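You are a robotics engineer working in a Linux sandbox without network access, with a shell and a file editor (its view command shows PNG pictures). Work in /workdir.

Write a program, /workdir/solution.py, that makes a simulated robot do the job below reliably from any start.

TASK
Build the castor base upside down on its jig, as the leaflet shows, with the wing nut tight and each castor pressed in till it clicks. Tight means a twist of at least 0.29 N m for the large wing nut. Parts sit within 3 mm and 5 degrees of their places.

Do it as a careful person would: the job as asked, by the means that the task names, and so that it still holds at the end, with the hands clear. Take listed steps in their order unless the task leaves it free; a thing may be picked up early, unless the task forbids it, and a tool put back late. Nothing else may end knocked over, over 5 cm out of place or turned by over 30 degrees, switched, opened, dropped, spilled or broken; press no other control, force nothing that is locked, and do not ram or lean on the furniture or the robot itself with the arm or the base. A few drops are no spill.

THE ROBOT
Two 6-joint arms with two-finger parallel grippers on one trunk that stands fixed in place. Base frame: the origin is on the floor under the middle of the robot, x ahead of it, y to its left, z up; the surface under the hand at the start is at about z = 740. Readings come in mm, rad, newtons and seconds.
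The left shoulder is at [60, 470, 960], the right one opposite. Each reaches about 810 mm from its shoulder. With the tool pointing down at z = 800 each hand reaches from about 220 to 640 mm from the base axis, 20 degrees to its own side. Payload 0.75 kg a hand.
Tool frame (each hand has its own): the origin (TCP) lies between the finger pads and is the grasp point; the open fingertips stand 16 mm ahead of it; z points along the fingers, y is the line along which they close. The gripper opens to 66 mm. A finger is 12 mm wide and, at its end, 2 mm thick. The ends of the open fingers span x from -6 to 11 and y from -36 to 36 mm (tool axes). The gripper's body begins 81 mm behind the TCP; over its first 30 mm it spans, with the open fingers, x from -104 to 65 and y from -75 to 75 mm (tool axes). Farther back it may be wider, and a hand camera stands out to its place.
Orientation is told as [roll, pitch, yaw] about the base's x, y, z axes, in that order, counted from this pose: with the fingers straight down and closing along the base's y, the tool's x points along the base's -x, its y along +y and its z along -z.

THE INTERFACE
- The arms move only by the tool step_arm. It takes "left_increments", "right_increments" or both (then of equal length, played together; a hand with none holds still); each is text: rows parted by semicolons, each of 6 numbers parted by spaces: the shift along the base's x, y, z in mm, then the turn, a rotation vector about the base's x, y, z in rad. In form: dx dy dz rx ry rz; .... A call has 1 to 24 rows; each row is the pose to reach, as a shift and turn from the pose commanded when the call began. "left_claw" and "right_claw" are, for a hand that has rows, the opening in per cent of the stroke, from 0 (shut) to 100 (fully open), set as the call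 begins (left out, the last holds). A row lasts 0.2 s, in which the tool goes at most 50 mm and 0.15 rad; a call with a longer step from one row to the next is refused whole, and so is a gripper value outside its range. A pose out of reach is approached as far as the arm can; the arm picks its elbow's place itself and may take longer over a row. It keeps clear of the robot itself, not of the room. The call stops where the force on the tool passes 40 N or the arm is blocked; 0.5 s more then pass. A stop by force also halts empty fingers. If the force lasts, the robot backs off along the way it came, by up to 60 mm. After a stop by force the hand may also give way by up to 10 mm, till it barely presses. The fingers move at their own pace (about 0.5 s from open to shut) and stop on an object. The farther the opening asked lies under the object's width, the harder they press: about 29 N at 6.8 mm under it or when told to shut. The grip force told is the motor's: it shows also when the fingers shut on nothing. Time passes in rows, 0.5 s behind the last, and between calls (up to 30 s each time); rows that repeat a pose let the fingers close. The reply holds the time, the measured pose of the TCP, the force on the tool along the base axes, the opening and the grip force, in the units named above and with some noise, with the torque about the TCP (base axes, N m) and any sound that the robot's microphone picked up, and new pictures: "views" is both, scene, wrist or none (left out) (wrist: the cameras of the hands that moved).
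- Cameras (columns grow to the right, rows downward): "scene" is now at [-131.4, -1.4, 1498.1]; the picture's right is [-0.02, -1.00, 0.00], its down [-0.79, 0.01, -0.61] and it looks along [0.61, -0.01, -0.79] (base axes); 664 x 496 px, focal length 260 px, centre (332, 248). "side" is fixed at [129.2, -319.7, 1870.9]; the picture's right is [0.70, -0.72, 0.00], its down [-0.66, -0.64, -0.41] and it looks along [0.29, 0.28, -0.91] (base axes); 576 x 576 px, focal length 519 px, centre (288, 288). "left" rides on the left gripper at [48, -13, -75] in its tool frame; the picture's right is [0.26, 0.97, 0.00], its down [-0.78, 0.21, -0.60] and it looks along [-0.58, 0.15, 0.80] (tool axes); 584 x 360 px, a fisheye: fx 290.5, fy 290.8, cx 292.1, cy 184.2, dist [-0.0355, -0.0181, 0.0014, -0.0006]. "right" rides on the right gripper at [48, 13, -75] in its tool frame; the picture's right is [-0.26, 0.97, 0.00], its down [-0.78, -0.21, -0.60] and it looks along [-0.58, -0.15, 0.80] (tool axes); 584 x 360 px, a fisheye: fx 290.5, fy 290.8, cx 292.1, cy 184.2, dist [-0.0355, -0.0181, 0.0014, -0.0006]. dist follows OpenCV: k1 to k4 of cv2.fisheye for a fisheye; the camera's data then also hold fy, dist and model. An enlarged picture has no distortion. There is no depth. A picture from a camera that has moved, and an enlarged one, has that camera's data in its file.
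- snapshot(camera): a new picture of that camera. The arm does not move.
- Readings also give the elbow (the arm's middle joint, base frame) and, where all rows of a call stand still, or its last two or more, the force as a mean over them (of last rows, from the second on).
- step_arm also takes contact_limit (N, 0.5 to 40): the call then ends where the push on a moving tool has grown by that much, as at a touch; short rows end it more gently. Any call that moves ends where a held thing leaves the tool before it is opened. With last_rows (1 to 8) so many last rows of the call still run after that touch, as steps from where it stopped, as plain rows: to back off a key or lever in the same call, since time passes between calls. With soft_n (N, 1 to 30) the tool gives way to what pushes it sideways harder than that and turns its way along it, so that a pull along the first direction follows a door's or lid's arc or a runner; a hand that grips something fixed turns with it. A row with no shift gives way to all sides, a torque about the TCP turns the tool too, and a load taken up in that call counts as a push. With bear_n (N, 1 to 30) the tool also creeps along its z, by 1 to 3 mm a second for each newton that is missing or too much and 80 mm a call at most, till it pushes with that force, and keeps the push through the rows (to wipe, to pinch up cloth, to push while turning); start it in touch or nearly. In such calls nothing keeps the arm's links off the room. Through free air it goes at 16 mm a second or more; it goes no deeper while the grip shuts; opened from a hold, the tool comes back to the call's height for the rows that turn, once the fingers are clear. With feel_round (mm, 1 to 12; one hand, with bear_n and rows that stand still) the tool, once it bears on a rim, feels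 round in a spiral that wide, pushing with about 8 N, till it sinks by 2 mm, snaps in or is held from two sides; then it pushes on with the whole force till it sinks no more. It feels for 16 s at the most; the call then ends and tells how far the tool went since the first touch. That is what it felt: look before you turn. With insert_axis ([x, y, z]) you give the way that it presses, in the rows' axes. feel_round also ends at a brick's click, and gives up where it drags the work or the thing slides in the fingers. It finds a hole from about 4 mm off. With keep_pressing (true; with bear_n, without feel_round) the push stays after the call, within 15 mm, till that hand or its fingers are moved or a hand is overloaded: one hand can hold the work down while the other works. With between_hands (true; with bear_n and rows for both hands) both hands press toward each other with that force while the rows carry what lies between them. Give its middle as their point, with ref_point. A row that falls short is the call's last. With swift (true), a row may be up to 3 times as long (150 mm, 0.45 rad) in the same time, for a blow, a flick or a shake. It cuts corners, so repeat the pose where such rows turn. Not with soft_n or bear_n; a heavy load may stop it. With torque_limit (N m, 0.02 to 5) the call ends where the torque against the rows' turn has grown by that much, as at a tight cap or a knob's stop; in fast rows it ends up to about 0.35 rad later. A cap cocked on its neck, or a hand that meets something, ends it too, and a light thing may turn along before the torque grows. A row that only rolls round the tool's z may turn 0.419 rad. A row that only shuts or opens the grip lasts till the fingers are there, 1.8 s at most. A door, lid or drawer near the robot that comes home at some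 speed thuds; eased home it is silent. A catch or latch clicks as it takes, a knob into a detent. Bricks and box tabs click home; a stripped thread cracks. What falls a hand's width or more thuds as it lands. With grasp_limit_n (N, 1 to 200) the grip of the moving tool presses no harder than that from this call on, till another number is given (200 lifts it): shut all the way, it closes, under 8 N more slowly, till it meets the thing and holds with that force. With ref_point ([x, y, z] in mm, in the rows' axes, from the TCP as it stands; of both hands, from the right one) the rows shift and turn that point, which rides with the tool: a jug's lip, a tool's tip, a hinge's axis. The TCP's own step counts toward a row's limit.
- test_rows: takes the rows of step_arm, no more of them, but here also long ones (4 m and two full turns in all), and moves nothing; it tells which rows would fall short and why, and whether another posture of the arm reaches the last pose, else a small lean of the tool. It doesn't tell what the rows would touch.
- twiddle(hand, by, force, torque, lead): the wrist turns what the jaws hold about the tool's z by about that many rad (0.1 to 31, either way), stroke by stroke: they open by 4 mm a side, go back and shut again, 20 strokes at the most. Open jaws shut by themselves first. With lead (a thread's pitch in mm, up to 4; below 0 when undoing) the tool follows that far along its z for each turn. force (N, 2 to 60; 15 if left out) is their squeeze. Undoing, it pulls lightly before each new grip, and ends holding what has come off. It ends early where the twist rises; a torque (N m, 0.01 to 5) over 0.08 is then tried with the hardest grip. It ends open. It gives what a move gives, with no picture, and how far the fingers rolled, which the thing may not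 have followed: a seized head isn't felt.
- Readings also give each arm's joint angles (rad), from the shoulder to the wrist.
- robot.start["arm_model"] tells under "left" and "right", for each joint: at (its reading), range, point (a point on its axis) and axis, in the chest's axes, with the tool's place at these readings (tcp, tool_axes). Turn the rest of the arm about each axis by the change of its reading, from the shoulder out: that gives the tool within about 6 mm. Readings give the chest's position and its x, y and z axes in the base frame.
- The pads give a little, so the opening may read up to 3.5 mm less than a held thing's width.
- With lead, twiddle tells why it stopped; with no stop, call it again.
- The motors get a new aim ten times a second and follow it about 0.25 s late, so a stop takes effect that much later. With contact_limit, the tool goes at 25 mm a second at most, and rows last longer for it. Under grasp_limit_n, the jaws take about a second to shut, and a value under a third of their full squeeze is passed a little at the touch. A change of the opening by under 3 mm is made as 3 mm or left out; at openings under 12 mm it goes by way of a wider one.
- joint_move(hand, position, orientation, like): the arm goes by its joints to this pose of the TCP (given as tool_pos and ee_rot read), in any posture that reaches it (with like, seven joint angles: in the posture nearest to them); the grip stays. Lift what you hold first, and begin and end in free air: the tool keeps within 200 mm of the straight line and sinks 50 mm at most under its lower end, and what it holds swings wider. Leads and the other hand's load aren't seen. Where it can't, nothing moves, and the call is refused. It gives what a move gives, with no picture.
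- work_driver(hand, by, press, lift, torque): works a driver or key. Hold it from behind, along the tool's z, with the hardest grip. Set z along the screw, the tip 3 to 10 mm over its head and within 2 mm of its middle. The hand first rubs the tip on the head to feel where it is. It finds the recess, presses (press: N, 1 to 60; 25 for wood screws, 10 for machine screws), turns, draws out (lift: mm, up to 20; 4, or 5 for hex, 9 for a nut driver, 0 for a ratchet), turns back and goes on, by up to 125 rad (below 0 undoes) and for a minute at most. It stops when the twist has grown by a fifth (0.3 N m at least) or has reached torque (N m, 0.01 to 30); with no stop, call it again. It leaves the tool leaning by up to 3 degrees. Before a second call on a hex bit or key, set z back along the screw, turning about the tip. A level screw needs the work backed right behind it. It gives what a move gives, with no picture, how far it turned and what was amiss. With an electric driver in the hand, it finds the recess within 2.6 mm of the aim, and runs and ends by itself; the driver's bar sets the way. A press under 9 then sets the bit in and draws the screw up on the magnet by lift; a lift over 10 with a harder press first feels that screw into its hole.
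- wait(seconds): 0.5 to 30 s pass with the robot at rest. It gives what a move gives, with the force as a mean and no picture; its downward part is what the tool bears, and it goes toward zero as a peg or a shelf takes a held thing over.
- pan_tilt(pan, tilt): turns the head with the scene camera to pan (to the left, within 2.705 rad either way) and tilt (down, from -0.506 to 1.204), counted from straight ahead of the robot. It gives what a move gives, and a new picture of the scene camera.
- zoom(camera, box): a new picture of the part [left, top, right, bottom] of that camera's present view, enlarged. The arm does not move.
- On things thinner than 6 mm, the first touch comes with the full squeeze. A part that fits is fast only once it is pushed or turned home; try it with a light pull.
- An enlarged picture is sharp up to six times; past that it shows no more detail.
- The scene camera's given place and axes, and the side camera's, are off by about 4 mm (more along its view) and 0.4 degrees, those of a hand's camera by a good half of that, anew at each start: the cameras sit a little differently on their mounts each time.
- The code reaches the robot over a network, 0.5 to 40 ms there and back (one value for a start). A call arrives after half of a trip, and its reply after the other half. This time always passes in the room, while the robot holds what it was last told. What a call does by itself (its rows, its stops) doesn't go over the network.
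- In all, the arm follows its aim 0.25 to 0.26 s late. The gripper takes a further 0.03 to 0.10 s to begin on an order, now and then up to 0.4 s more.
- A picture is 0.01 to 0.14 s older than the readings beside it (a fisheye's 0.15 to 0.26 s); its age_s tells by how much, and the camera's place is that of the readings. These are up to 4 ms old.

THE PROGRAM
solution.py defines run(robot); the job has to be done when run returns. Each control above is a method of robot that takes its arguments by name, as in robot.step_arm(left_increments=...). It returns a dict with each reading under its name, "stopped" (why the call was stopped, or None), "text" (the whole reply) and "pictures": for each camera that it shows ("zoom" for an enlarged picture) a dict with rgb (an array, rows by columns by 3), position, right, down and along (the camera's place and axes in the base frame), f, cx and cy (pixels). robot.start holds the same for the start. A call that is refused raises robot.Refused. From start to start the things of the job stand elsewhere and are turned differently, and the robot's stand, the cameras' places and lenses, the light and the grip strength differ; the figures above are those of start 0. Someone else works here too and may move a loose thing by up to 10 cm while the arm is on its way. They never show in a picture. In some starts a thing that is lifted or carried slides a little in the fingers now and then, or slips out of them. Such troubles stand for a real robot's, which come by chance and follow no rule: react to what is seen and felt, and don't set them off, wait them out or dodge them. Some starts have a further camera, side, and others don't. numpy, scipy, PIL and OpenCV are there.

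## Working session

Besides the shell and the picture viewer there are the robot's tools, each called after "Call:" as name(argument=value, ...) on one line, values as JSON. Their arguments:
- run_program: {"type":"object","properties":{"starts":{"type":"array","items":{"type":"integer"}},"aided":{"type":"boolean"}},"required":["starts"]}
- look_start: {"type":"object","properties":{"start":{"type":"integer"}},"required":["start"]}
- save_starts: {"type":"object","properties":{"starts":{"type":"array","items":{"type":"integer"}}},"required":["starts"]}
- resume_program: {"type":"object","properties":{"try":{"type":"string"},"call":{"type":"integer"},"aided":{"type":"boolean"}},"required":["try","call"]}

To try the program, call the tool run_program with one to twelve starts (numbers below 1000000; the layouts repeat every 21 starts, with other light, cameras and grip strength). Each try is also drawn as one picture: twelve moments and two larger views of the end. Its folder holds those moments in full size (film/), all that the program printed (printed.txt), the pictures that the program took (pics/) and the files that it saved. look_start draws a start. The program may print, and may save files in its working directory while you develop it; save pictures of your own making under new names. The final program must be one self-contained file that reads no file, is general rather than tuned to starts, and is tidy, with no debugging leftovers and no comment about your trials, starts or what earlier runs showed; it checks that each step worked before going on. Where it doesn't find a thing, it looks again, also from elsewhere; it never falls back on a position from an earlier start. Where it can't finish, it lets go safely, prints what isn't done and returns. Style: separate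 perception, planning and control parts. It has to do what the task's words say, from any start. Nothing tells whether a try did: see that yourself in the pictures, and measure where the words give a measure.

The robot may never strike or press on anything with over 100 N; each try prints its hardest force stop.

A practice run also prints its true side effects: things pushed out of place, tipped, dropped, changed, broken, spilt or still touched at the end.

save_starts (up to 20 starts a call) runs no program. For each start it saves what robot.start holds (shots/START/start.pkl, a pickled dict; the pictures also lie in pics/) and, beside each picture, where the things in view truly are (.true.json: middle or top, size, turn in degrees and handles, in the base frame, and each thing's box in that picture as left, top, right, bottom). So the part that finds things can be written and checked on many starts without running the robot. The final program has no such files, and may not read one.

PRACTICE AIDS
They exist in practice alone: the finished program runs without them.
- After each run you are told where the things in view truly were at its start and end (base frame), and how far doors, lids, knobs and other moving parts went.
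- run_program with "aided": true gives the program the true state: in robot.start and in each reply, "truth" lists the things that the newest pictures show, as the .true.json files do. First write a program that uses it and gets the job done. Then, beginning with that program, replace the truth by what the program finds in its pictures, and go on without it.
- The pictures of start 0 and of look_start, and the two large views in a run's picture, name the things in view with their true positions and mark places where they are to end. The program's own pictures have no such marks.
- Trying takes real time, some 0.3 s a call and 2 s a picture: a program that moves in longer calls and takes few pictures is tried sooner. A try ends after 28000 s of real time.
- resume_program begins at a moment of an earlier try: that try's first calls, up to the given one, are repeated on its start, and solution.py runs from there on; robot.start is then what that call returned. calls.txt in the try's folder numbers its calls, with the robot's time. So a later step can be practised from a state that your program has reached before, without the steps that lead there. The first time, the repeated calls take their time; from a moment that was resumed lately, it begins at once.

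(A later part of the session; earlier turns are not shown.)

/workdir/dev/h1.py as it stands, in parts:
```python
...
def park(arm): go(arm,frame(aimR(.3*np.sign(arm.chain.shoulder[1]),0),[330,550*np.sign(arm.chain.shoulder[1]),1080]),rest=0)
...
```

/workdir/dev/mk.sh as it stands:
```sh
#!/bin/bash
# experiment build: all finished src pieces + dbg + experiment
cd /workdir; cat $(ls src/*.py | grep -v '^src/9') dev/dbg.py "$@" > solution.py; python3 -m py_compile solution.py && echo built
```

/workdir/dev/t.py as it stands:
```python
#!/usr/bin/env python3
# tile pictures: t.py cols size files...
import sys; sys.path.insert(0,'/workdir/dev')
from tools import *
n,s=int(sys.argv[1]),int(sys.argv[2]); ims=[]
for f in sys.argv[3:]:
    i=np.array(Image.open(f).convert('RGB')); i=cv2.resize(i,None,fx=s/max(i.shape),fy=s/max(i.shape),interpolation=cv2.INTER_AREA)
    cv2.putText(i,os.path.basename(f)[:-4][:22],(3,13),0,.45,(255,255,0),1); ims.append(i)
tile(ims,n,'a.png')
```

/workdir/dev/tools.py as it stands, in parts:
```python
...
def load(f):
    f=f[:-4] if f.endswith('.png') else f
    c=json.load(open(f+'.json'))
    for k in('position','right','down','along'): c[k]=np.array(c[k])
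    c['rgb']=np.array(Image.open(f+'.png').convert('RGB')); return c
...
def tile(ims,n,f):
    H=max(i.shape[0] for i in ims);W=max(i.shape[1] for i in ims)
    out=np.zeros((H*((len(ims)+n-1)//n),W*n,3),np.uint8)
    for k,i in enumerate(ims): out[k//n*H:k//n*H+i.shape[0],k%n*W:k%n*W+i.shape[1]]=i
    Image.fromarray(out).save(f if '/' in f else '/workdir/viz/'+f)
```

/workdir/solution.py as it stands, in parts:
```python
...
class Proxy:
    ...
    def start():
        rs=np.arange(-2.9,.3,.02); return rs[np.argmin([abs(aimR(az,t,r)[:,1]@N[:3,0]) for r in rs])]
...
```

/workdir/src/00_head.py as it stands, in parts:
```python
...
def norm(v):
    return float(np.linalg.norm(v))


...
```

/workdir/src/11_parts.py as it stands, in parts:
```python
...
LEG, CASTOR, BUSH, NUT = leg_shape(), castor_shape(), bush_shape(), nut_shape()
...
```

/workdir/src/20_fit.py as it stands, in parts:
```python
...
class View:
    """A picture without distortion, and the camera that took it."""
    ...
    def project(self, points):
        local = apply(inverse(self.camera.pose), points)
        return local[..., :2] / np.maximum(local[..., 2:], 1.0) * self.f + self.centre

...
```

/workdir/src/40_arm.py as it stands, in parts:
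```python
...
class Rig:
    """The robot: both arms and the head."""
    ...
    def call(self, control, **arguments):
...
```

Call:
resume_program(try="020_start0", call=186)

```text
start 0: the program ran to its end; ended at 326 s after 82 calls; force stops 0; side effects: none; picture: runs/024_start0/film.png
truly, at the start (base frame, mm): stool leg middle [405.0, 237.0, 760.0], turned 5.0 degrees; castor bush middle [279.0, -311.0, 752.0], turned 180.0 degrees; stool leg middle [338.0, 379.0, 760.0], turned -111.0 degrees; castor bush middle [358.0, -165.0, 752.0], turned -89.0 degrees; stool leg middle [452.0, 390.0, 760.0], turned 89.0 degrees; castor bush middle [290.0, -134.0, 750.0], turned -36.0 degrees; stool leg middle [514.0, 373.0, 760.0], turned 90.0 degrees; castor bush middle [597.0, -15.0, 764.0], turned 129.0 degrees; stool leg middle [646.0, 360.0, 760.0], turned -109.0 degrees; castor bush middle [484.0, -227.0, 752.0], turned 160.0 degrees; clamp disc middle [670.0, -269.0, 748.0], turned -97.0 degrees; clamp washer middle [330.0, -250.0, 763.0], turned -90.0 degrees; stool castor middle [293.0, -167.0, 761.0], turned 28.0 degrees; stool castor middle [663.0, -341.0, 761.0], turned -1.0 degrees; stool castor middle [448.0, -515.0, 761.0], turned 132.0 degrees; stool castor middle [536.0, -255.0, 761.0], turned 74.0 degrees
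truly, at the end (base frame, mm): stool leg middle [413.0, 102.0, 782.0], turned 136.0 degrees; castor bush middle [279.0, -311.0, 752.0], turned 180.0 degrees; stool leg middle [338.0, 379.0, 760.0], turned -111.0 degrees; castor bush middle [358.0, -165.0, 752.0], turned -89.0 degrees; stool leg middle [452.0, 390.0, 760.0], turned 89.0 degrees; castor bush middle [290.0, -134.0, 750.0], turned -36.0 degrees; stool leg middle [514.0, 373.0, 760.0], turned 90.0 degrees; castor bush middle [597.0, -15.0, 764.0], turned 129.0 degrees; stool leg middle [646.0, 360.0, 760.0], turned -109.0 degrees; castor bush middle [484.0, -227.0, 752.0], turned 160.0 degrees; clamp disc middle [501.0, 15.0, 810.0], turned -77.0 degrees; clamp washer middle [500.0, 15.0, 819.0], turned 158.0 degrees; stool castor middle [293.0, -167.0, 761.0], turned 28.0 degrees; stool castor middle [669.0, -364.0, 761.0], turned -1.0 degrees; stool castor middle [448.0, -515.0, 761.0], turned 132.0 degrees; stool castor middle [536.0, -255.0, 761.0], turned 74.0 degrees
```

```bash
cd /workdir; R=runs/024_start0; cat $R/notes.txt | cut -c1-170; cat $R/printed.txt
```

```text
[4 257s] hold 33.60 [0.4 0.2 5.6]
[11 264s] -0.83 -0.83 False 26.00 0.40 lag -0.28 [ 0.28  0.32 -0.58] [3.9 4.  3.7] -0.02 0.03 [ 0.18  0.09 -0.01] []
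[12 265s] -0.58 -0.58 False 25.80 0.00 lag 0.01 [-0.21  0.8   1.31] [-3.  -2.3  0.1] -0.04 0.03 [ 0.09  0.1  -0.  ] []
[13 265s] -0.33 -0.34 False 26.00 0.90 lag 0.44 [1.09 0.92 1.52] [ 1.2  0.4 -0.6] -0.04 0.05 [ 0.09  0.1  -0.  ] []
[14 266s] -0.08 -0.08 False 26.00 1.30 lag -0.12 [1.67 0.54 2.04] [ 0.4  0.3 -0.6] -0.00 0.01 [ 0.09  0.1  -0.  ] []
[15 267s] 0.17 0.17 False 26.30 1.50 lag -0.06 [2.22 0.13 3.83] [-4.6 -6.   0.3] -0.06 0.06 [ 0.09 -0.   -0.  ] []
[16 268s] 0.42 0.42 False 26.30 0.50 lag 0.05 [3.2  0.15 4.14] [ 0.5 -1.5  0.8] -0.03 0.04 [ 0.18  0.08 -0.01] []
[17 268s] 0.67 0.66 False 26.00 0.80 lag 0.29 [3.5  0.04 4.12] [-2.4 -3.9 -0.5] -0.05 0.07 [ 0.18  0.08 -0.01] []
[18 269s] 0.92 0.91 False 26.00 0.90 lag 0.34 [ 3.23 -0.36  4.22] [1.8 0.7 2.4] -0.05 0.05 [ 0.18  0.08 -0.01] []
[19 270s] 1.17 1.17 False 26.60 2.60 lag -0.02 [ 3.   -0.15  3.34] [1.9 0.5 2. ] -0.06 0.06 [ 0.37  0.28 -0.02] []
[20 271s] 1.42 1.42 False 26.60 1.70 lag 0.10 [ 2.33 -0.67  3.32] [-6.6 -6.5 -2.6] -0.09 0.06 [ 0.28  0.28 -0.01] []
[21 271s] 1.67 1.66 False 26.30 1.60 lag 0.64 [ 2.03 -0.78  3.22] [-2.8 -4.4  6.6] -0.14 0.08 [ 0.39  0.39 -0.1 ] []
[22 272s] 1.92 1.91 False 25.80 0.00 lag 0.74 [ 1.25 -0.79  3.91] [-6.8 -8.7  8.2] -0.16 0.07 [ 0.39  0.39 -0.1 ] []
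[23 273s] 2.17 2.17 False 26.60 2.50 lag 0.02 [0.83 0.5  4.61] [-2.  -2.5  2.3] -0.06 0.06 [ 0.29  0.28 -0.11] []
[24 274s] 2.42 2.42 False 26.30 0.90 lag 0.11 [0.29 1.21 2.41] [0.6 0.1 0.6] -0.04 0.03 [ 0.29  0.28 -0.11] []
[25 274s] 2.67 2.67 False 26.00 0.80 lag -0.01 [-0.32  2.21  3.83] [ 0.1 -1.4 -1.1] -0.05 0.03 [ 0.29  0.29 -0.01] []
[26 275s] 2.92 2.92 False 26.30 0.80 lag 0.27 [-0.15  3.22  4.04] [1.4 2.  3. ] -0.07 0.07 [ 0.29  0.29 -0.01] []
[29 279s] t0 0.74 0.67 [1.8  0.83 4.03] nut on disc [ 0.19 -0.06 18.94] lean [-1.73  1.03] yaw 110.84 hub -1.10 0.78
[32 282s] -0.89 -0.89 False 26.00 0.90 lag -0.20 [0.1  1.11 2.42] [-4.9 -6.3 -0.7] 0.01 -0.01 [ 0.28  0.28 -0.01] []
[33 283s] -0.64 -0.63 False 25.80 0.60 lag -0.39 [0.6  2.62 6.74] [-2.8 -4.   0.6] -0.04 0.02 [ 0.18  0.18 -0.01] []
[34 284s] -0.39 -0.39 False 25.80 0.00 lag -0.10 [0.28 3.11 6.72] [-1.8 -1.8  0.8] -0.01 0.00 [ 0.18  0.18 -0.01] []
[35 284s] -0.14 -0.14 False 26.00 0.10 lag 0.22 [1.45 3.15 4.85] [3.  3.3 1.5] -0.04 0.03 [ 0.18  0.18 -0.01] []
[36 285s] 0.11 0.11 False 25.80 0.00 lag 0.14 [2.58 2.35 6.55] [-1.7 -3.4  0.2] -0.04 0.04 [ 0.17  0.08 -0.02] []
[37 286s] 0.36 0.35 False 26.00 0.60 lag 0.55 [3.58 2.26 6.95] [2.7 3.  6.1] -0.08 0.03 [ 0.27  0.18 -0.02] []
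[38 287s] 0.61 0.61 False 26.00 0.80 lag -0.05 [3.61 0.94 7.83] [-4.6 -5.1  0.1] -0.04 0.04 [ 0.27  0.08 -0.02] []
[39 287s] 0.86 0.86 False 26.60 1.60 lag -0.03 [3.92 0.15 6.84] [-0.3 -1.6  1.1] -0.00 0.01 [ 0.27  0.18 -0.02] []
[40 288s] 1.11 1.11 False 26.60 2.10 lag 0.24 [ 4.23 -0.16  6.72] [-3.  -3.9  1. ] -0.08 0.05 [ 0.28  0.18 -0.01] []
[41 289s] 1.36 1.35 False 26.90 2.90 lag 0.35 [ 3.64 -0.66  5.82] [-3.2 -4.3  3.3] -0.07 0.07 [ 0.38  0.28 -0.11] []
[42 290s] 1.61 1.60 False 26.90 2.90 lag 0.46 [ 3.37 -1.27  5.41] [-4.  -5.4  3.9] -0.08 0.08 [ 0.38  0.28 -0.11] []
[43 290s] 1.86 1.86 False 26.60 1.70 lag 0.26 [ 1.76 -1.09  4.  ] [-7.6 -8.9  1.3] -0.07 0.05 [ 0.38  0.28 -0.11] []
[44 291s] 2.11 2.10 False 26.00 0.50 lag 0.83 [ 1.36 -0.68  4.83] [-8.6 -9.9  7.8] -0.19 0.08 [ 0.47  0.48 -0.21] []
[45 292s] 2.36 2.34 False 26.30 0.90 lag 1.14 [ 0.14 -0.3   5.62] [-4.2 -4.9  9.3] -0.23 0.09 [ 0.57  0.28 -0.41] []
[46 293s] 2.61 2.61 False 26.00 0.90 lag 0.12 [-0.29  1.5   6.73] [-3.3 -3.6  1.1] -0.07 0.04 [ 0.38  0.18 -0.31] []
[47 294s] 2.86 2.86 False 26.00 0.50 lag 0.05 [-0.33  2.49  6.21] [-0.4  0.5  0.9] -0.08 0.10 [ 0.38  0.18 -0.31] []
[50 297s] t1 0.75 0.66 [1.84 1.52 1.88] nut on disc [ 0.37 -0.11 18.12] lean [-1.9   0.54] yaw 112.33 hub -2.97 0.77
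[53 300s] -0.91 -0.90 False 26.00 0.60 lag -0.38 [-0.39  2.8   5.82] [-4.8 -4.7  0.9] 0.01 0.01 [ 0.28  0.08 -0.31] []
[54 301s] -0.66 -0.65 False 25.80 0.20 lag -0.47 [0.38 3.52 5.34] [1.3 2.6 1.5] 0.00 0.00 [ 0.28  0.08 -0.31] []
[55 302s] -0.41 -0.40 False 25.80 0.10 lag -0.44 [0.26 3.43 4.04] [3.2 3.5 0.9] -0.05 0.04 [ 0.28  0.08 -0.21] []
[56 303s] -0.16 -0.15 False 25.80 0.00 lag -0.50 [1.18 2.54 5.75] [-5.2 -5.4 -0.5] 0.03 -0.01 [ 0.29  0.09 -0.21] []
[57 303s] 0.09 0.09 False 26.00 0.70 lag -0.19 [3.08 2.46 6.46] [3.  3.6 4.1] -0.06 0.06 [ 0.28  0.08 -0.21] []
[58 304s] 0.34 0.34 False 26.00 0.70 lag -0.03 [3.68 2.07 6.67] [1.5 0.4 3.7] -0.06 0.06 [ 0.28 -0.02 -0.21] []
[59 305s] 0.59 0.59 False 26.00 0.10 lag 0.12 [3.81 1.16 6.04] [-1.4 -0.8  0.1] -0.10 0.10 [ 0.28 -0.02 -0.21] []
[60 306s] 0.84 0.84 False 25.80 0.30 lag -0.14 [3.6  0.35 3.43] [4.4 3.1 0.2] 0.02 0.00 [ 0.28 -0.02 -0.21] []
[61 306s] 1.09 1.09 False 26.60 1.80 lag 0.08 [3.62 0.05 4.03] [3.4 2.4 4.1] -0.07 0.07 [ 0.37  0.08 -0.31] []
[62 307s] 1.34 1.32 False 26.90 3.10 lag 1.12 [ 3.32 -0.25  3.53] [1.4 0.6 5.4] -0.23 0.17 [ 0.38  0.18 -0.31] []
[63 308s] 1.59 1.54 False 27.40 4.40 lag 2.80 [ 2.24 -0.77  3.62] [-6.4 -9.1  0.5] -0.54 0.47 [ 0.38  0.18 -0.31] []
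[64 309s] 1.71 1.63 False 27.40 4.60 lag 4.59 [ 2.14 -0.77  3.63] [-1.7 -3.3  5.3] -0.78 0.63 [ 0.57  0.38 -0.31] []
[65 309s] 1.83 1.72 False 27.70 5.00 lag 6.25 [ 1.64 -0.87  3.64] [-5.2 -7.8  5.6] -0.99 0.83 [ 0.68  0.48 -0.41] []
[66 310s] 1.95 1.82 False 28.00 6.60 lag 7.60 [ 1.26 -0.77  3.75] [-5.9 -8.7  8. ] -1.24 1.03 [ 0.88  0.78 -0.4 ] []
[67 311s] 2.07 1.92 False 28.60 7.90 lag 8.86 [ 0.55 -0.68  3.84] [-5.7 -8.3  7.8] -1.45 1.22 [ 0.77  1.08 -0.4 ] []
[68 312s] 2.19 2.02 False 29.40 10.50 lag 9.80 [-0.14 -0.68  4.06] [ -7.9 -12.3   6.2] -1.62 1.39 [ 0.87  1.27 -0.4 ] []
[69 313s] 2.09 2.09 stopped in row 1 (right hand): the arm was blocked (hand on something outside); the commanded pose is now the measured one 27.20 3.80 lag -0.44 [-2.41
[69 313s] resync
[71 315s] 2.31 2.16 False 28.30 6.00 lag 8.34 [-3.15 -1.14  4.52] [-10.5 -13.3   2.1] -1.27 1.16 [ 4.32  4.74 -0.5 ] []
[72 316s] 2.43 2.23 False 28.80 8.90 lag 11.32 [-3.56 -0.63  4.65] [ -8.7 -11.5   7.3] -1.78 1.60 [ 5.93  6.24 -0.37] []
[73 317s] 2.30 2.31 stopped in row 1 (right hand): the arm was blocked (hand on something outside); the commanded pose is now the measured one 25.80 0.10 lag -0.44 [-9.83
[73 317s] resync
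[75 318s] 2.65 2.64 False 26.90 3.20 lag 0.44 [-9.62  7.6   4.8 ] [-3.3 -1.1  2.1] -0.06 0.03 [ 6.92  6.83 -0.18] []
[76 319s] 2.90 2.90 False 26.30 0.70 lag 0.26 [-9.69  7.49  5.69] [-6.7 -5.8 -0.3] -0.03 0.03 [ 6.92  6.83 -0.18] []
[79 322s] t2 0.71 0.68 [0.8  0.47 1.42] nut on disc [ 0.3  -0.14 17.89] lean [-0.81  0.06] yaw 160.23 hub -8.21 0.74
```

```bash
cd /workdir
python3 - <<'EOF'
import json,glob,numpy as np
for n in range(20):
    f=glob.glob(f'/workdir/shots/{n}/pics/*scene.true.json') or glob.glob(f'/workdir/shots/{n}/**/*scene*.true.json',recursive=True)
    t=json.load(open(f[0]))
    if n==0: print(type(t), (t[0] if isinstance(t,list) else t.keys()))
    t=t if isinstance(t,list) else t['things']
    w=[x for x in t if 'washer' in x['name']][0]; key='middle'; hub=np.array(w[key][:2])+[170,265]
    s=f'{n} hub {hub.round()} '
    for x in t:
        p=np.array(x[key]); k=x['name'].split()[-1]
        if k=='washer': continue
        r=np.linalg.norm(p[:2]-hub); S=np.array([60,470 if k=='leg' else -470])
        s+=f"{k[0].upper()}({p[0]:.0f},{p[1]:.0f},{p[2]-740:.0f}{'J' if r<235 else ''}|{np.linalg.norm(p[:2]-S):.0f}) "
    print(s)
EOF
ls runs/003_start0/pics
```

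```text
<class 'dict'> dict_keys(['time_s', 'things'])
000_left.json
000_left.png
000_right.json
000_right.png
000_scene.json
000_scene.png
000_side.json
000_side.png
007_scene.json
007_scene.png
008_zoom.json
008_zoom.png
009_zoom.json
009_zoom.png
010_zoom.json
010_zoom.png
011_zoom.json
011_zoom.png
012_zoom.json
012_zoom.png
013_zoom.json
013_zoom.png
014_zoom.json
014_zoom.pngTraceback (most recent call last):
  File "<stdin>", line 7, in <module>
KeyError: 'middle'
```

```bash
cd /workdir; cat > dev/truth.py <<'EOF'
import json,glob,numpy as np
def truth(n):
    t=json.load(open(glob.glob(f'/workdir/shots/{n}/**/*scene*.true.json',recursive=True)[0]))['things']
    return t
if __name__=='__main__':
  print(truth(0)[0]); print(truth(0)[-1])
EOF
python3 dev/truth.py
```

```text
{'name': 'stool leg', 'centre': [405.0, 237.0, 760.0], 'size': [178.0, 36.0, 40.0], 'yaw': 5.0, 'tilt': 0, 'foot_top_z': [740.0, 780.0], 'box': [251, 235, 265, 282]}
{'name': 'stool castor', 'centre': [536.0, -255.0, 761.0], 'size': [46.0, 17.0, 56.0], 'yaw': 74.0, 'tilt': 90, 'foot_top_z': [753.0, 770.0], 'box': [387, 220, 400, 234]}
```

```bash
cd /workdir; python3 - <<'EOF'
import sys; sys.path.insert(0,'dev')
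from truth import *
for n in range(20):
    t=truth(n); w=[x for x in t if 'washer' in x['name']][0]; hub=np.array(w['centre'][:2])+[170,265]
    s=f'{n} hub{hub[0]:.0f},{hub[1]:.0f} '
    for x in sorted(t,key=lambda x:x['name']):
        p=np.array(x['centre']); k=x['name'].split()[-1]
        if k=='washer': continue
        r=np.linalg.norm(p[:2]-hub); S=np.array([60,470 if k=='leg' else -470]); d=p[:2]-hub
        usual={'leg':(20,0),'castor':(21,90),'bush':(12,0),'disc':(8,0)}.get(k,(0,0))
        odd='' if abs(p[2]-740-usual[0])<1.5 and abs(x['tilt']-usual[1])<3 else f",z{p[2]-740:.0f},t{x['tilt']}"
        s+=f"{k[0].upper()}({d[0]:.0f},{d[1]:.0f}{odd}{'J' if r<235 else ''}|{np.linalg.norm(p[:2]-S):.0f}{'y%d'%x['yaw'] if k=='leg' else ''}) "
    print(s)
EOF
python3 dev/t.py 3 664 runs/003_start4/pics/0{09,10,11,12,13,14}_zoom.png
```

```text
0 hub500,15 B(-221,-326|271) B(-142,-180J|426) B(-210,-149,z10,t78|407) B(97,-30,z24,t0J|704) B(-16,-242|489) D(170,-284|642) C(-207,-182|382) C(163,-356|617) C(-52,-530|391) C(36,-270|522) L(-95,222|416y5) L(-162,364|293y-111) L(-48,375|400y89) L(14,358|464y90) L(146,345|596y-109) 
1 hub500,-85 B(43,-404,z25,t8|483) B(-102,-23,z24,t0J|495) B(-165,-376|275) B(155,-381|595) B(161,-29,z24,t0J|699) D(125,-252|580) C(120,-508|573) C(-227,-413|215) C(172,-200|639) C(-58,-517|404) L(-202,419|274y112) L(-111,384|371y-90) L(-52,319|454y93) L(35,345|519y93) L(179,305|668y-97) 
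2 hub500,-35 B(-227,-333|236) B(57,-481|499) B(120,-63,z24,t0J|672) B(176,-390|618) B(-44,-121,z24,t0J|505) D(202,-295|657) C(-3,-248|475) C(131,-318|583) C(125,-472|566) C(195,-218|671) L(-154,392|308y102) L(-124,228|420y-4) L(-54,403|399y90) L(21,379|478y85) L(192,355|650y179) 
3 hub550,-35 B(-153,-207|407) B(-75,-243|457) B(-101,-491|393) B(-235,-142|388) B(-79,-332,z24,t0|424) D(181,-290|686) C(-216,-222|347) C(-127,-56,z33,t90J|525) C(138,-358|633) C(-94,-368|402) L(-207,285|358y-71) L(-111,335|415y93) L(-46,313|484y91) L(14,358|525y90) L(125,333|639y108) 
4 hub550,-35 B(-151,28,z24,t0J|574) B(-107,-90,z24,t0J|515) B(8,-131,z24,t0J|583) B(63,-142,z24,t0J|626) B(21,-384|514) D(132,-276|642) C(117,-486|609) C(-198,-401|294) C(133,-370|626) C(-217,-324|295) L(-207,251|380y85) L(-121,321|412y85) L(-51,396|452y85) L(179,354|686y-66) L(33,442|527y-80) 
5 hub550,15 B(-194,-150|447) B(-235,-368|281) B(162,-404|657) B(-240,-221|364) B(-78,-345,z24,t0|435) D(214,-305|727) C(93,-258|626) C(-228,-460|263) C(79,-501|569) C(-115,-504|375) L(-202,228|367y-99) L(-117,382|380y85) L(-42,322|467y84) L(159,289|670y98) L(67,339|569y-86) 
6 hub500,15 B(35,-279|518) B(-22,-374|432) B(-39,-257|461) B(207,-185|713) B(59,-129,z24,t0J|613) D(165,-265|644) C(-200,-470|240) C(-121,-234|406) C(-16,-516|425) C(60,-473|500) L(-171,398|275y88) L(-218,198|340y-91) L(-55,306|413y78) L(41,388|486y91) L(166,280|631y-140) 
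7 hub500,-85 B(85,-208J|554) B(-226,-387|214) B(-234,-94|357) B(10,-157,z24,t0J|504) B(-159,-492|301) D(225,-394|665) C(90,-322|534) C(7,-280|459) C(267,-342|708) C(215,-445|658) L(-207,433|263y82) L(-113,300|415y90) L(-40,319|464y91) L(14,358|495y90) L(165,340|642y52) 
8 hub500,15 B(91,-84,z24,t0J|665) B(46,-260|536) B(140,-371|591) B(85,-503|525) B(-75,-482|365) D(157,-215|655) C(-158,-496|282) C(-34,-387|418) C(-195,-316|298) C(138,-501|578) L(-132,409|311y91) L(-65,348|390y-89) L(195,303|653y84) L(4,374|451y89) L(126,284|591y91) 
9 hub500,15 B(-25,-389|426) B(-154,-18,z24,t0J|548) B(-29,-305|449) B(-228,-209|348) B(190,-379|639) D(163,-212|662) C(-134,-209|412) C(-212,-375|253) C(64,-537|507) C(153,-467|593) L(-186,365|269y90) L(-131,391|316y92) L(-60,413|382y89) L(-96,212J|421y-161) L(125,224|610y125) 
10 hub500,-85 B(-52,-499|404) B(-43,-219J|430) B(-188,-201|312) B(153,-413|594) B(249,-344|690) D(147,-236|606) C(-128,-496|331) C(190,-350|631) C(18,-262|474) C(92,-392|532) L(-169,410|307y130) L(-180,208|434y-109) L(-59,352|432y87) L(37,359|516y64) L(219,319|700y36) 
11 hub500,-135 B(-8,-473|454) B(163,-153J|630) B(-149,-35,z24,t0J|418) B(13,-529|493) B(3,-133,z24,t0J|487) D(229,-328|669) C(-93,-266|354) C(50,-296|492) C(114,-356|554) C(244,-277,z11,t57|686) L(-98,215|519y-168) L(-159,413|340y128) L(-51,367|456y91) L(43,373|536y91) L(202,404|673y114) 
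12 hub500,-85 B(-58,-128,z24,t0J|460) B(-100,-500|359) B(-24,-261|434) B(120,-51,z24,t0J|652) B(-144,-184J|358) D(165,-265|617) C(-41,-389,z11,t49|399) C(73,-268|526) C(138,-493|588) C(-106,-265|355) L(-179,293|370y93) L(-119,357|377y93) L(-62,335|437y90) L(15,360|495y-96) L(188,366|656y-147) 
13 hub550,15 B(44,-251|583) B(-216,-191|402) B(176,-482|666) B(-222,-346|302) B(130,-525|621) D(164,-309|677) C(-115,-513|376) C(205,-382|703) C(56,-532|548) C(143,-362|645) L(-225,229|348y94) L(-143,306|378y92) L(-53,328|455y85) L(22,368|519y93) L(147,357|644y133) 
14 hub500,-85 B(-135,25,z24,t0J|511) B(-101,-268|359) B(-2,-119,z24,t0J|512) B(-212,-316,z10,t78|238) B(-225,-383|215) D(168,-325|611) C(-132,-199|360) C(63,-307|509) C(-6,-245|456) C(279,-477,z23,t89|725) L(-119,217|466y6) L(-155,384|332y106) L(-68,383|410y87) L(-1,379|473y88) L(174,384|637y-150) 
15 hub500,15 B(-233,-222|335) B(-14,93,z24,t0J|718) B(-188,-506|253) B(76,-102,z24,t0J|643) B(-40,-379|414) D(156,-216|654) C(-212,-124|427) C(189,-443|630) C(82,-235|579) C(190,-372|640) L(-159,222|365y28) L(179,274|645y102) L(-71,409|372y93) L(-190,483|252y79) L(56,332|511y-78) 
16 hub500,-35 B(-41,-147,z24,t0J|492) B(76,-502|520) B(-128,-24,z24,t0J|516) B(57,-118,z24,t0J|589) B(137,-209|620) D(178,-340|625) C(-201,-171|356) C(-209,-308|264) C(-80,-268|397) C(131,-355,z11,t57|577) L(-188,457|257y100) L(-117,347|360y-90) L(-56,377|405y92) L(4,398|457y87) L(170,317|638y73) 
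17 hub500,-85 B(-41,-230J|428) B(-220,-333|226) B(6,-289|456) B(104,-92,z24,t0J|618) B(-97,-389|343) D(198,-314|642) C(-29,-499|427) C(-128,-203|361) C(147,-378|587) C(164,-515|618) L(-182,452|278y95) L(-113,355|383y90) L(9,373|484y98) L(-154,215|444y-176) L(147,341|625y-45) 
18 hub550,-35 B(108,-347|604) B(176,-421|666) B(-112,-292|404) B(103,-491|596) B(74,-276|586) D(195,-290|700) C(26,-500|520) C(-240,-180|357) C(-214,-396|279) C(-132,-499|364) L(-197,227|404y-80) L(-155,435|342y-74) L(-54,333|469y101) L(46,330|564y97) L(185,371|688y52) 
19 hub500,15 B(-232,-44|488) B(-115,-380|342) B(-216,-324|276) B(-95,-527|348) B(-120,-82,z24,t0J|515) D(155,-275|631) C(-216,-430|231) C(114,-527|556) C(-73,-343,z19,t36|394) C(-182,-216|373) L(-206,279|293y97) L(-139,291|343y93) L(-51,299|419y89) L(47,350|498y89) L(138,236|618y-70) 
```

View /workdir/viz/a.png

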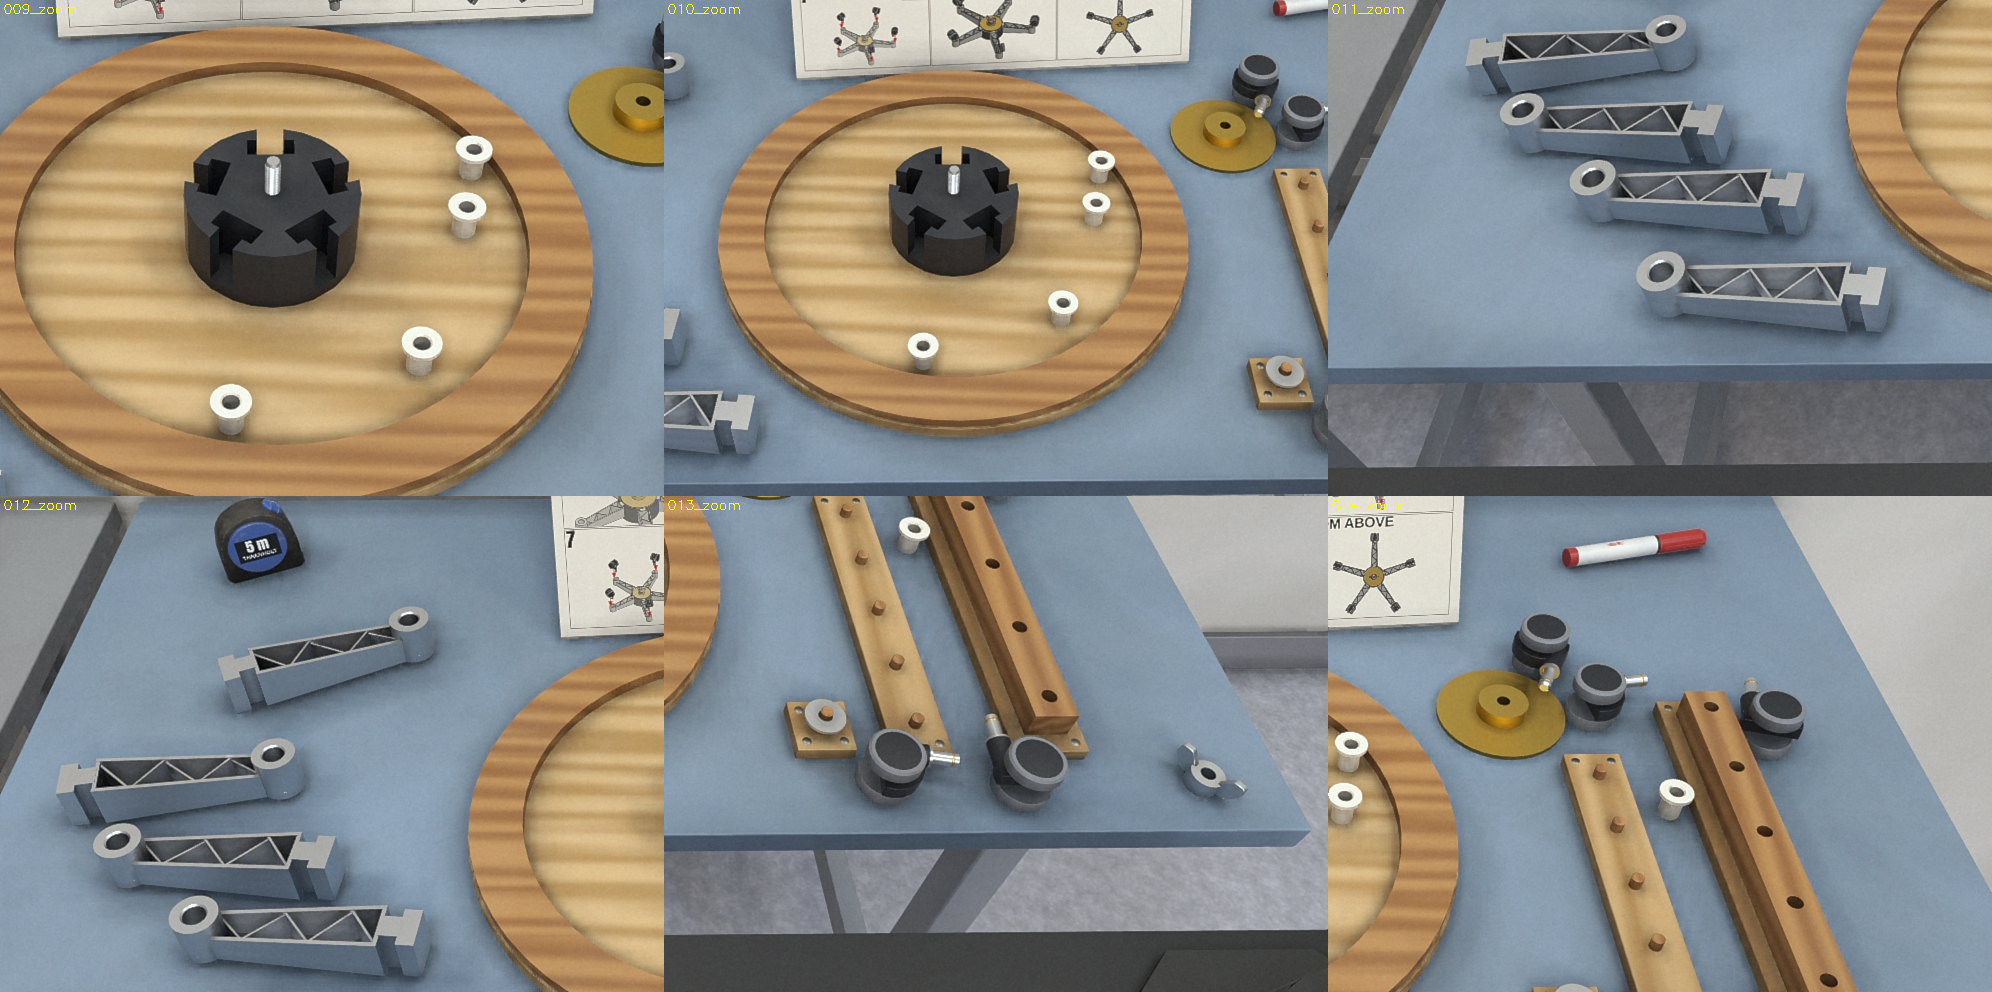

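```bash
cd /workdir; cat runs/003_start4/pics/007_scene.json | tr -d '\n ' ; echo; cat runs/003_start4/pics/013_zoom.json | tr -d '\n '; echo; cat dev/e_survey.py; python3 - <<'EOF'
import pickle
s=pickle.load(open('/workdir/shots/0/start.pkl','rb')); print(s.keys()); print(s['arm_model']['left']['range'])
EOF
```

```text
{"position":[-128.0,-0.1,1502.9],"right":[-0.0016,-1.0,0.0],"down":[-0.7512,0.0012,-0.6601],"along":[0.6601,-0.0011,-0.7512],"f":317.6,"cx":332.0,"cy":248.0,"age_s":0.042}
{"position":[-128.0,-0.1,1502.9],"right":[-0.0015,-1.0,0.0],"down":[-0.7512,0.0011,-0.6601],"along":[0.6601,-0.001,-0.7512],"f":1199.9,"cx":-239.0,"cy":80.1,"age_s":0.041}
def run(robot):
    b=Bot(robot); t=time.time()
    for h,s in(('left',1),('right',-1)):
        b.go(h,[330,s*480,1100],Rz(0)@DOWN)
        r=b.go(h,[130,s*740,1100],Rz(s*1.3)@DOWN)
        print(b.pose(h),fk(h,r[h+'_joint angles']))
    print(time.time()-t)
    b.look(0,0.85)
    f=b.scene['f']
    b.zoom([480,-70,750],460/f)
    b.zoom([510,-70,790],1500/f)
    b.zoom([510,-70,770],1100/f)
    b.zoom([380,300,760],1200/f)
    b.zoom([620,300,760],1300/f)
    b.zoom([360,-420,760],1200/f)
    b.zoom([630,-420,760],1350/f)
    print(time.time()-t)
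    print(b.last['text'])
dict_keys(['stopped', 'text', 't', 'left_tool_pos', 'left_ee_rot', 'left_ft_force', 'left_torque', 'left_grip_width', 'left_finger_force', 'left_joint angles', 'left_elbow', 'right_tool_pos', 'right_ee_rot', 'right_ft_force', 'right_torque', 'right_grip_width', 'right_finger_force', 'right_joint angles', 'right_elbow', 'chest position', 'chest axes', 'head pan, tilt', 'pictures', 'arm_model'])
[[-3.05433, 3.05433], [-1.81514, 1.22173], [0.0, 0.0], [0.03491, 3.10669], [-3.05433, 3.05433], [-1.8326, 2.19911], [-3.05433, 3.05433]]
```

```bash
cd /workdir; cat > dev/e_13.py <<'EOF'
def main(robot):
    rig=Rig(robot)
    for a in rig.arms: park(a)
    scene=rig.call('pan_tilt',pan=0,tilt=.85)['pictures']['scene']; v=View(scene); k=min(6,1500/v.f)
    px=v.project(np.array(list(itertools.product((220,830),(-720,560),(740,800)))))
    lo,hi=np.maximum(px.min(0),0),np.minimum(px.max(0),v.size); tile=v.size/k; n=np.ceil((hi-lo)/tile).astype(int)
    for x in np.linspace(lo[0],hi[0]-tile[0],n[0]):
        for y in np.linspace(lo[1],hi[1]-tile[1],n[1]): rig.call('zoom',camera='scene',box=[x,y,x+tile[0],y+tile[1]])
EOF
dev/mk.sh dev/h1.py dev/e_13.py
```

```text
built
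```

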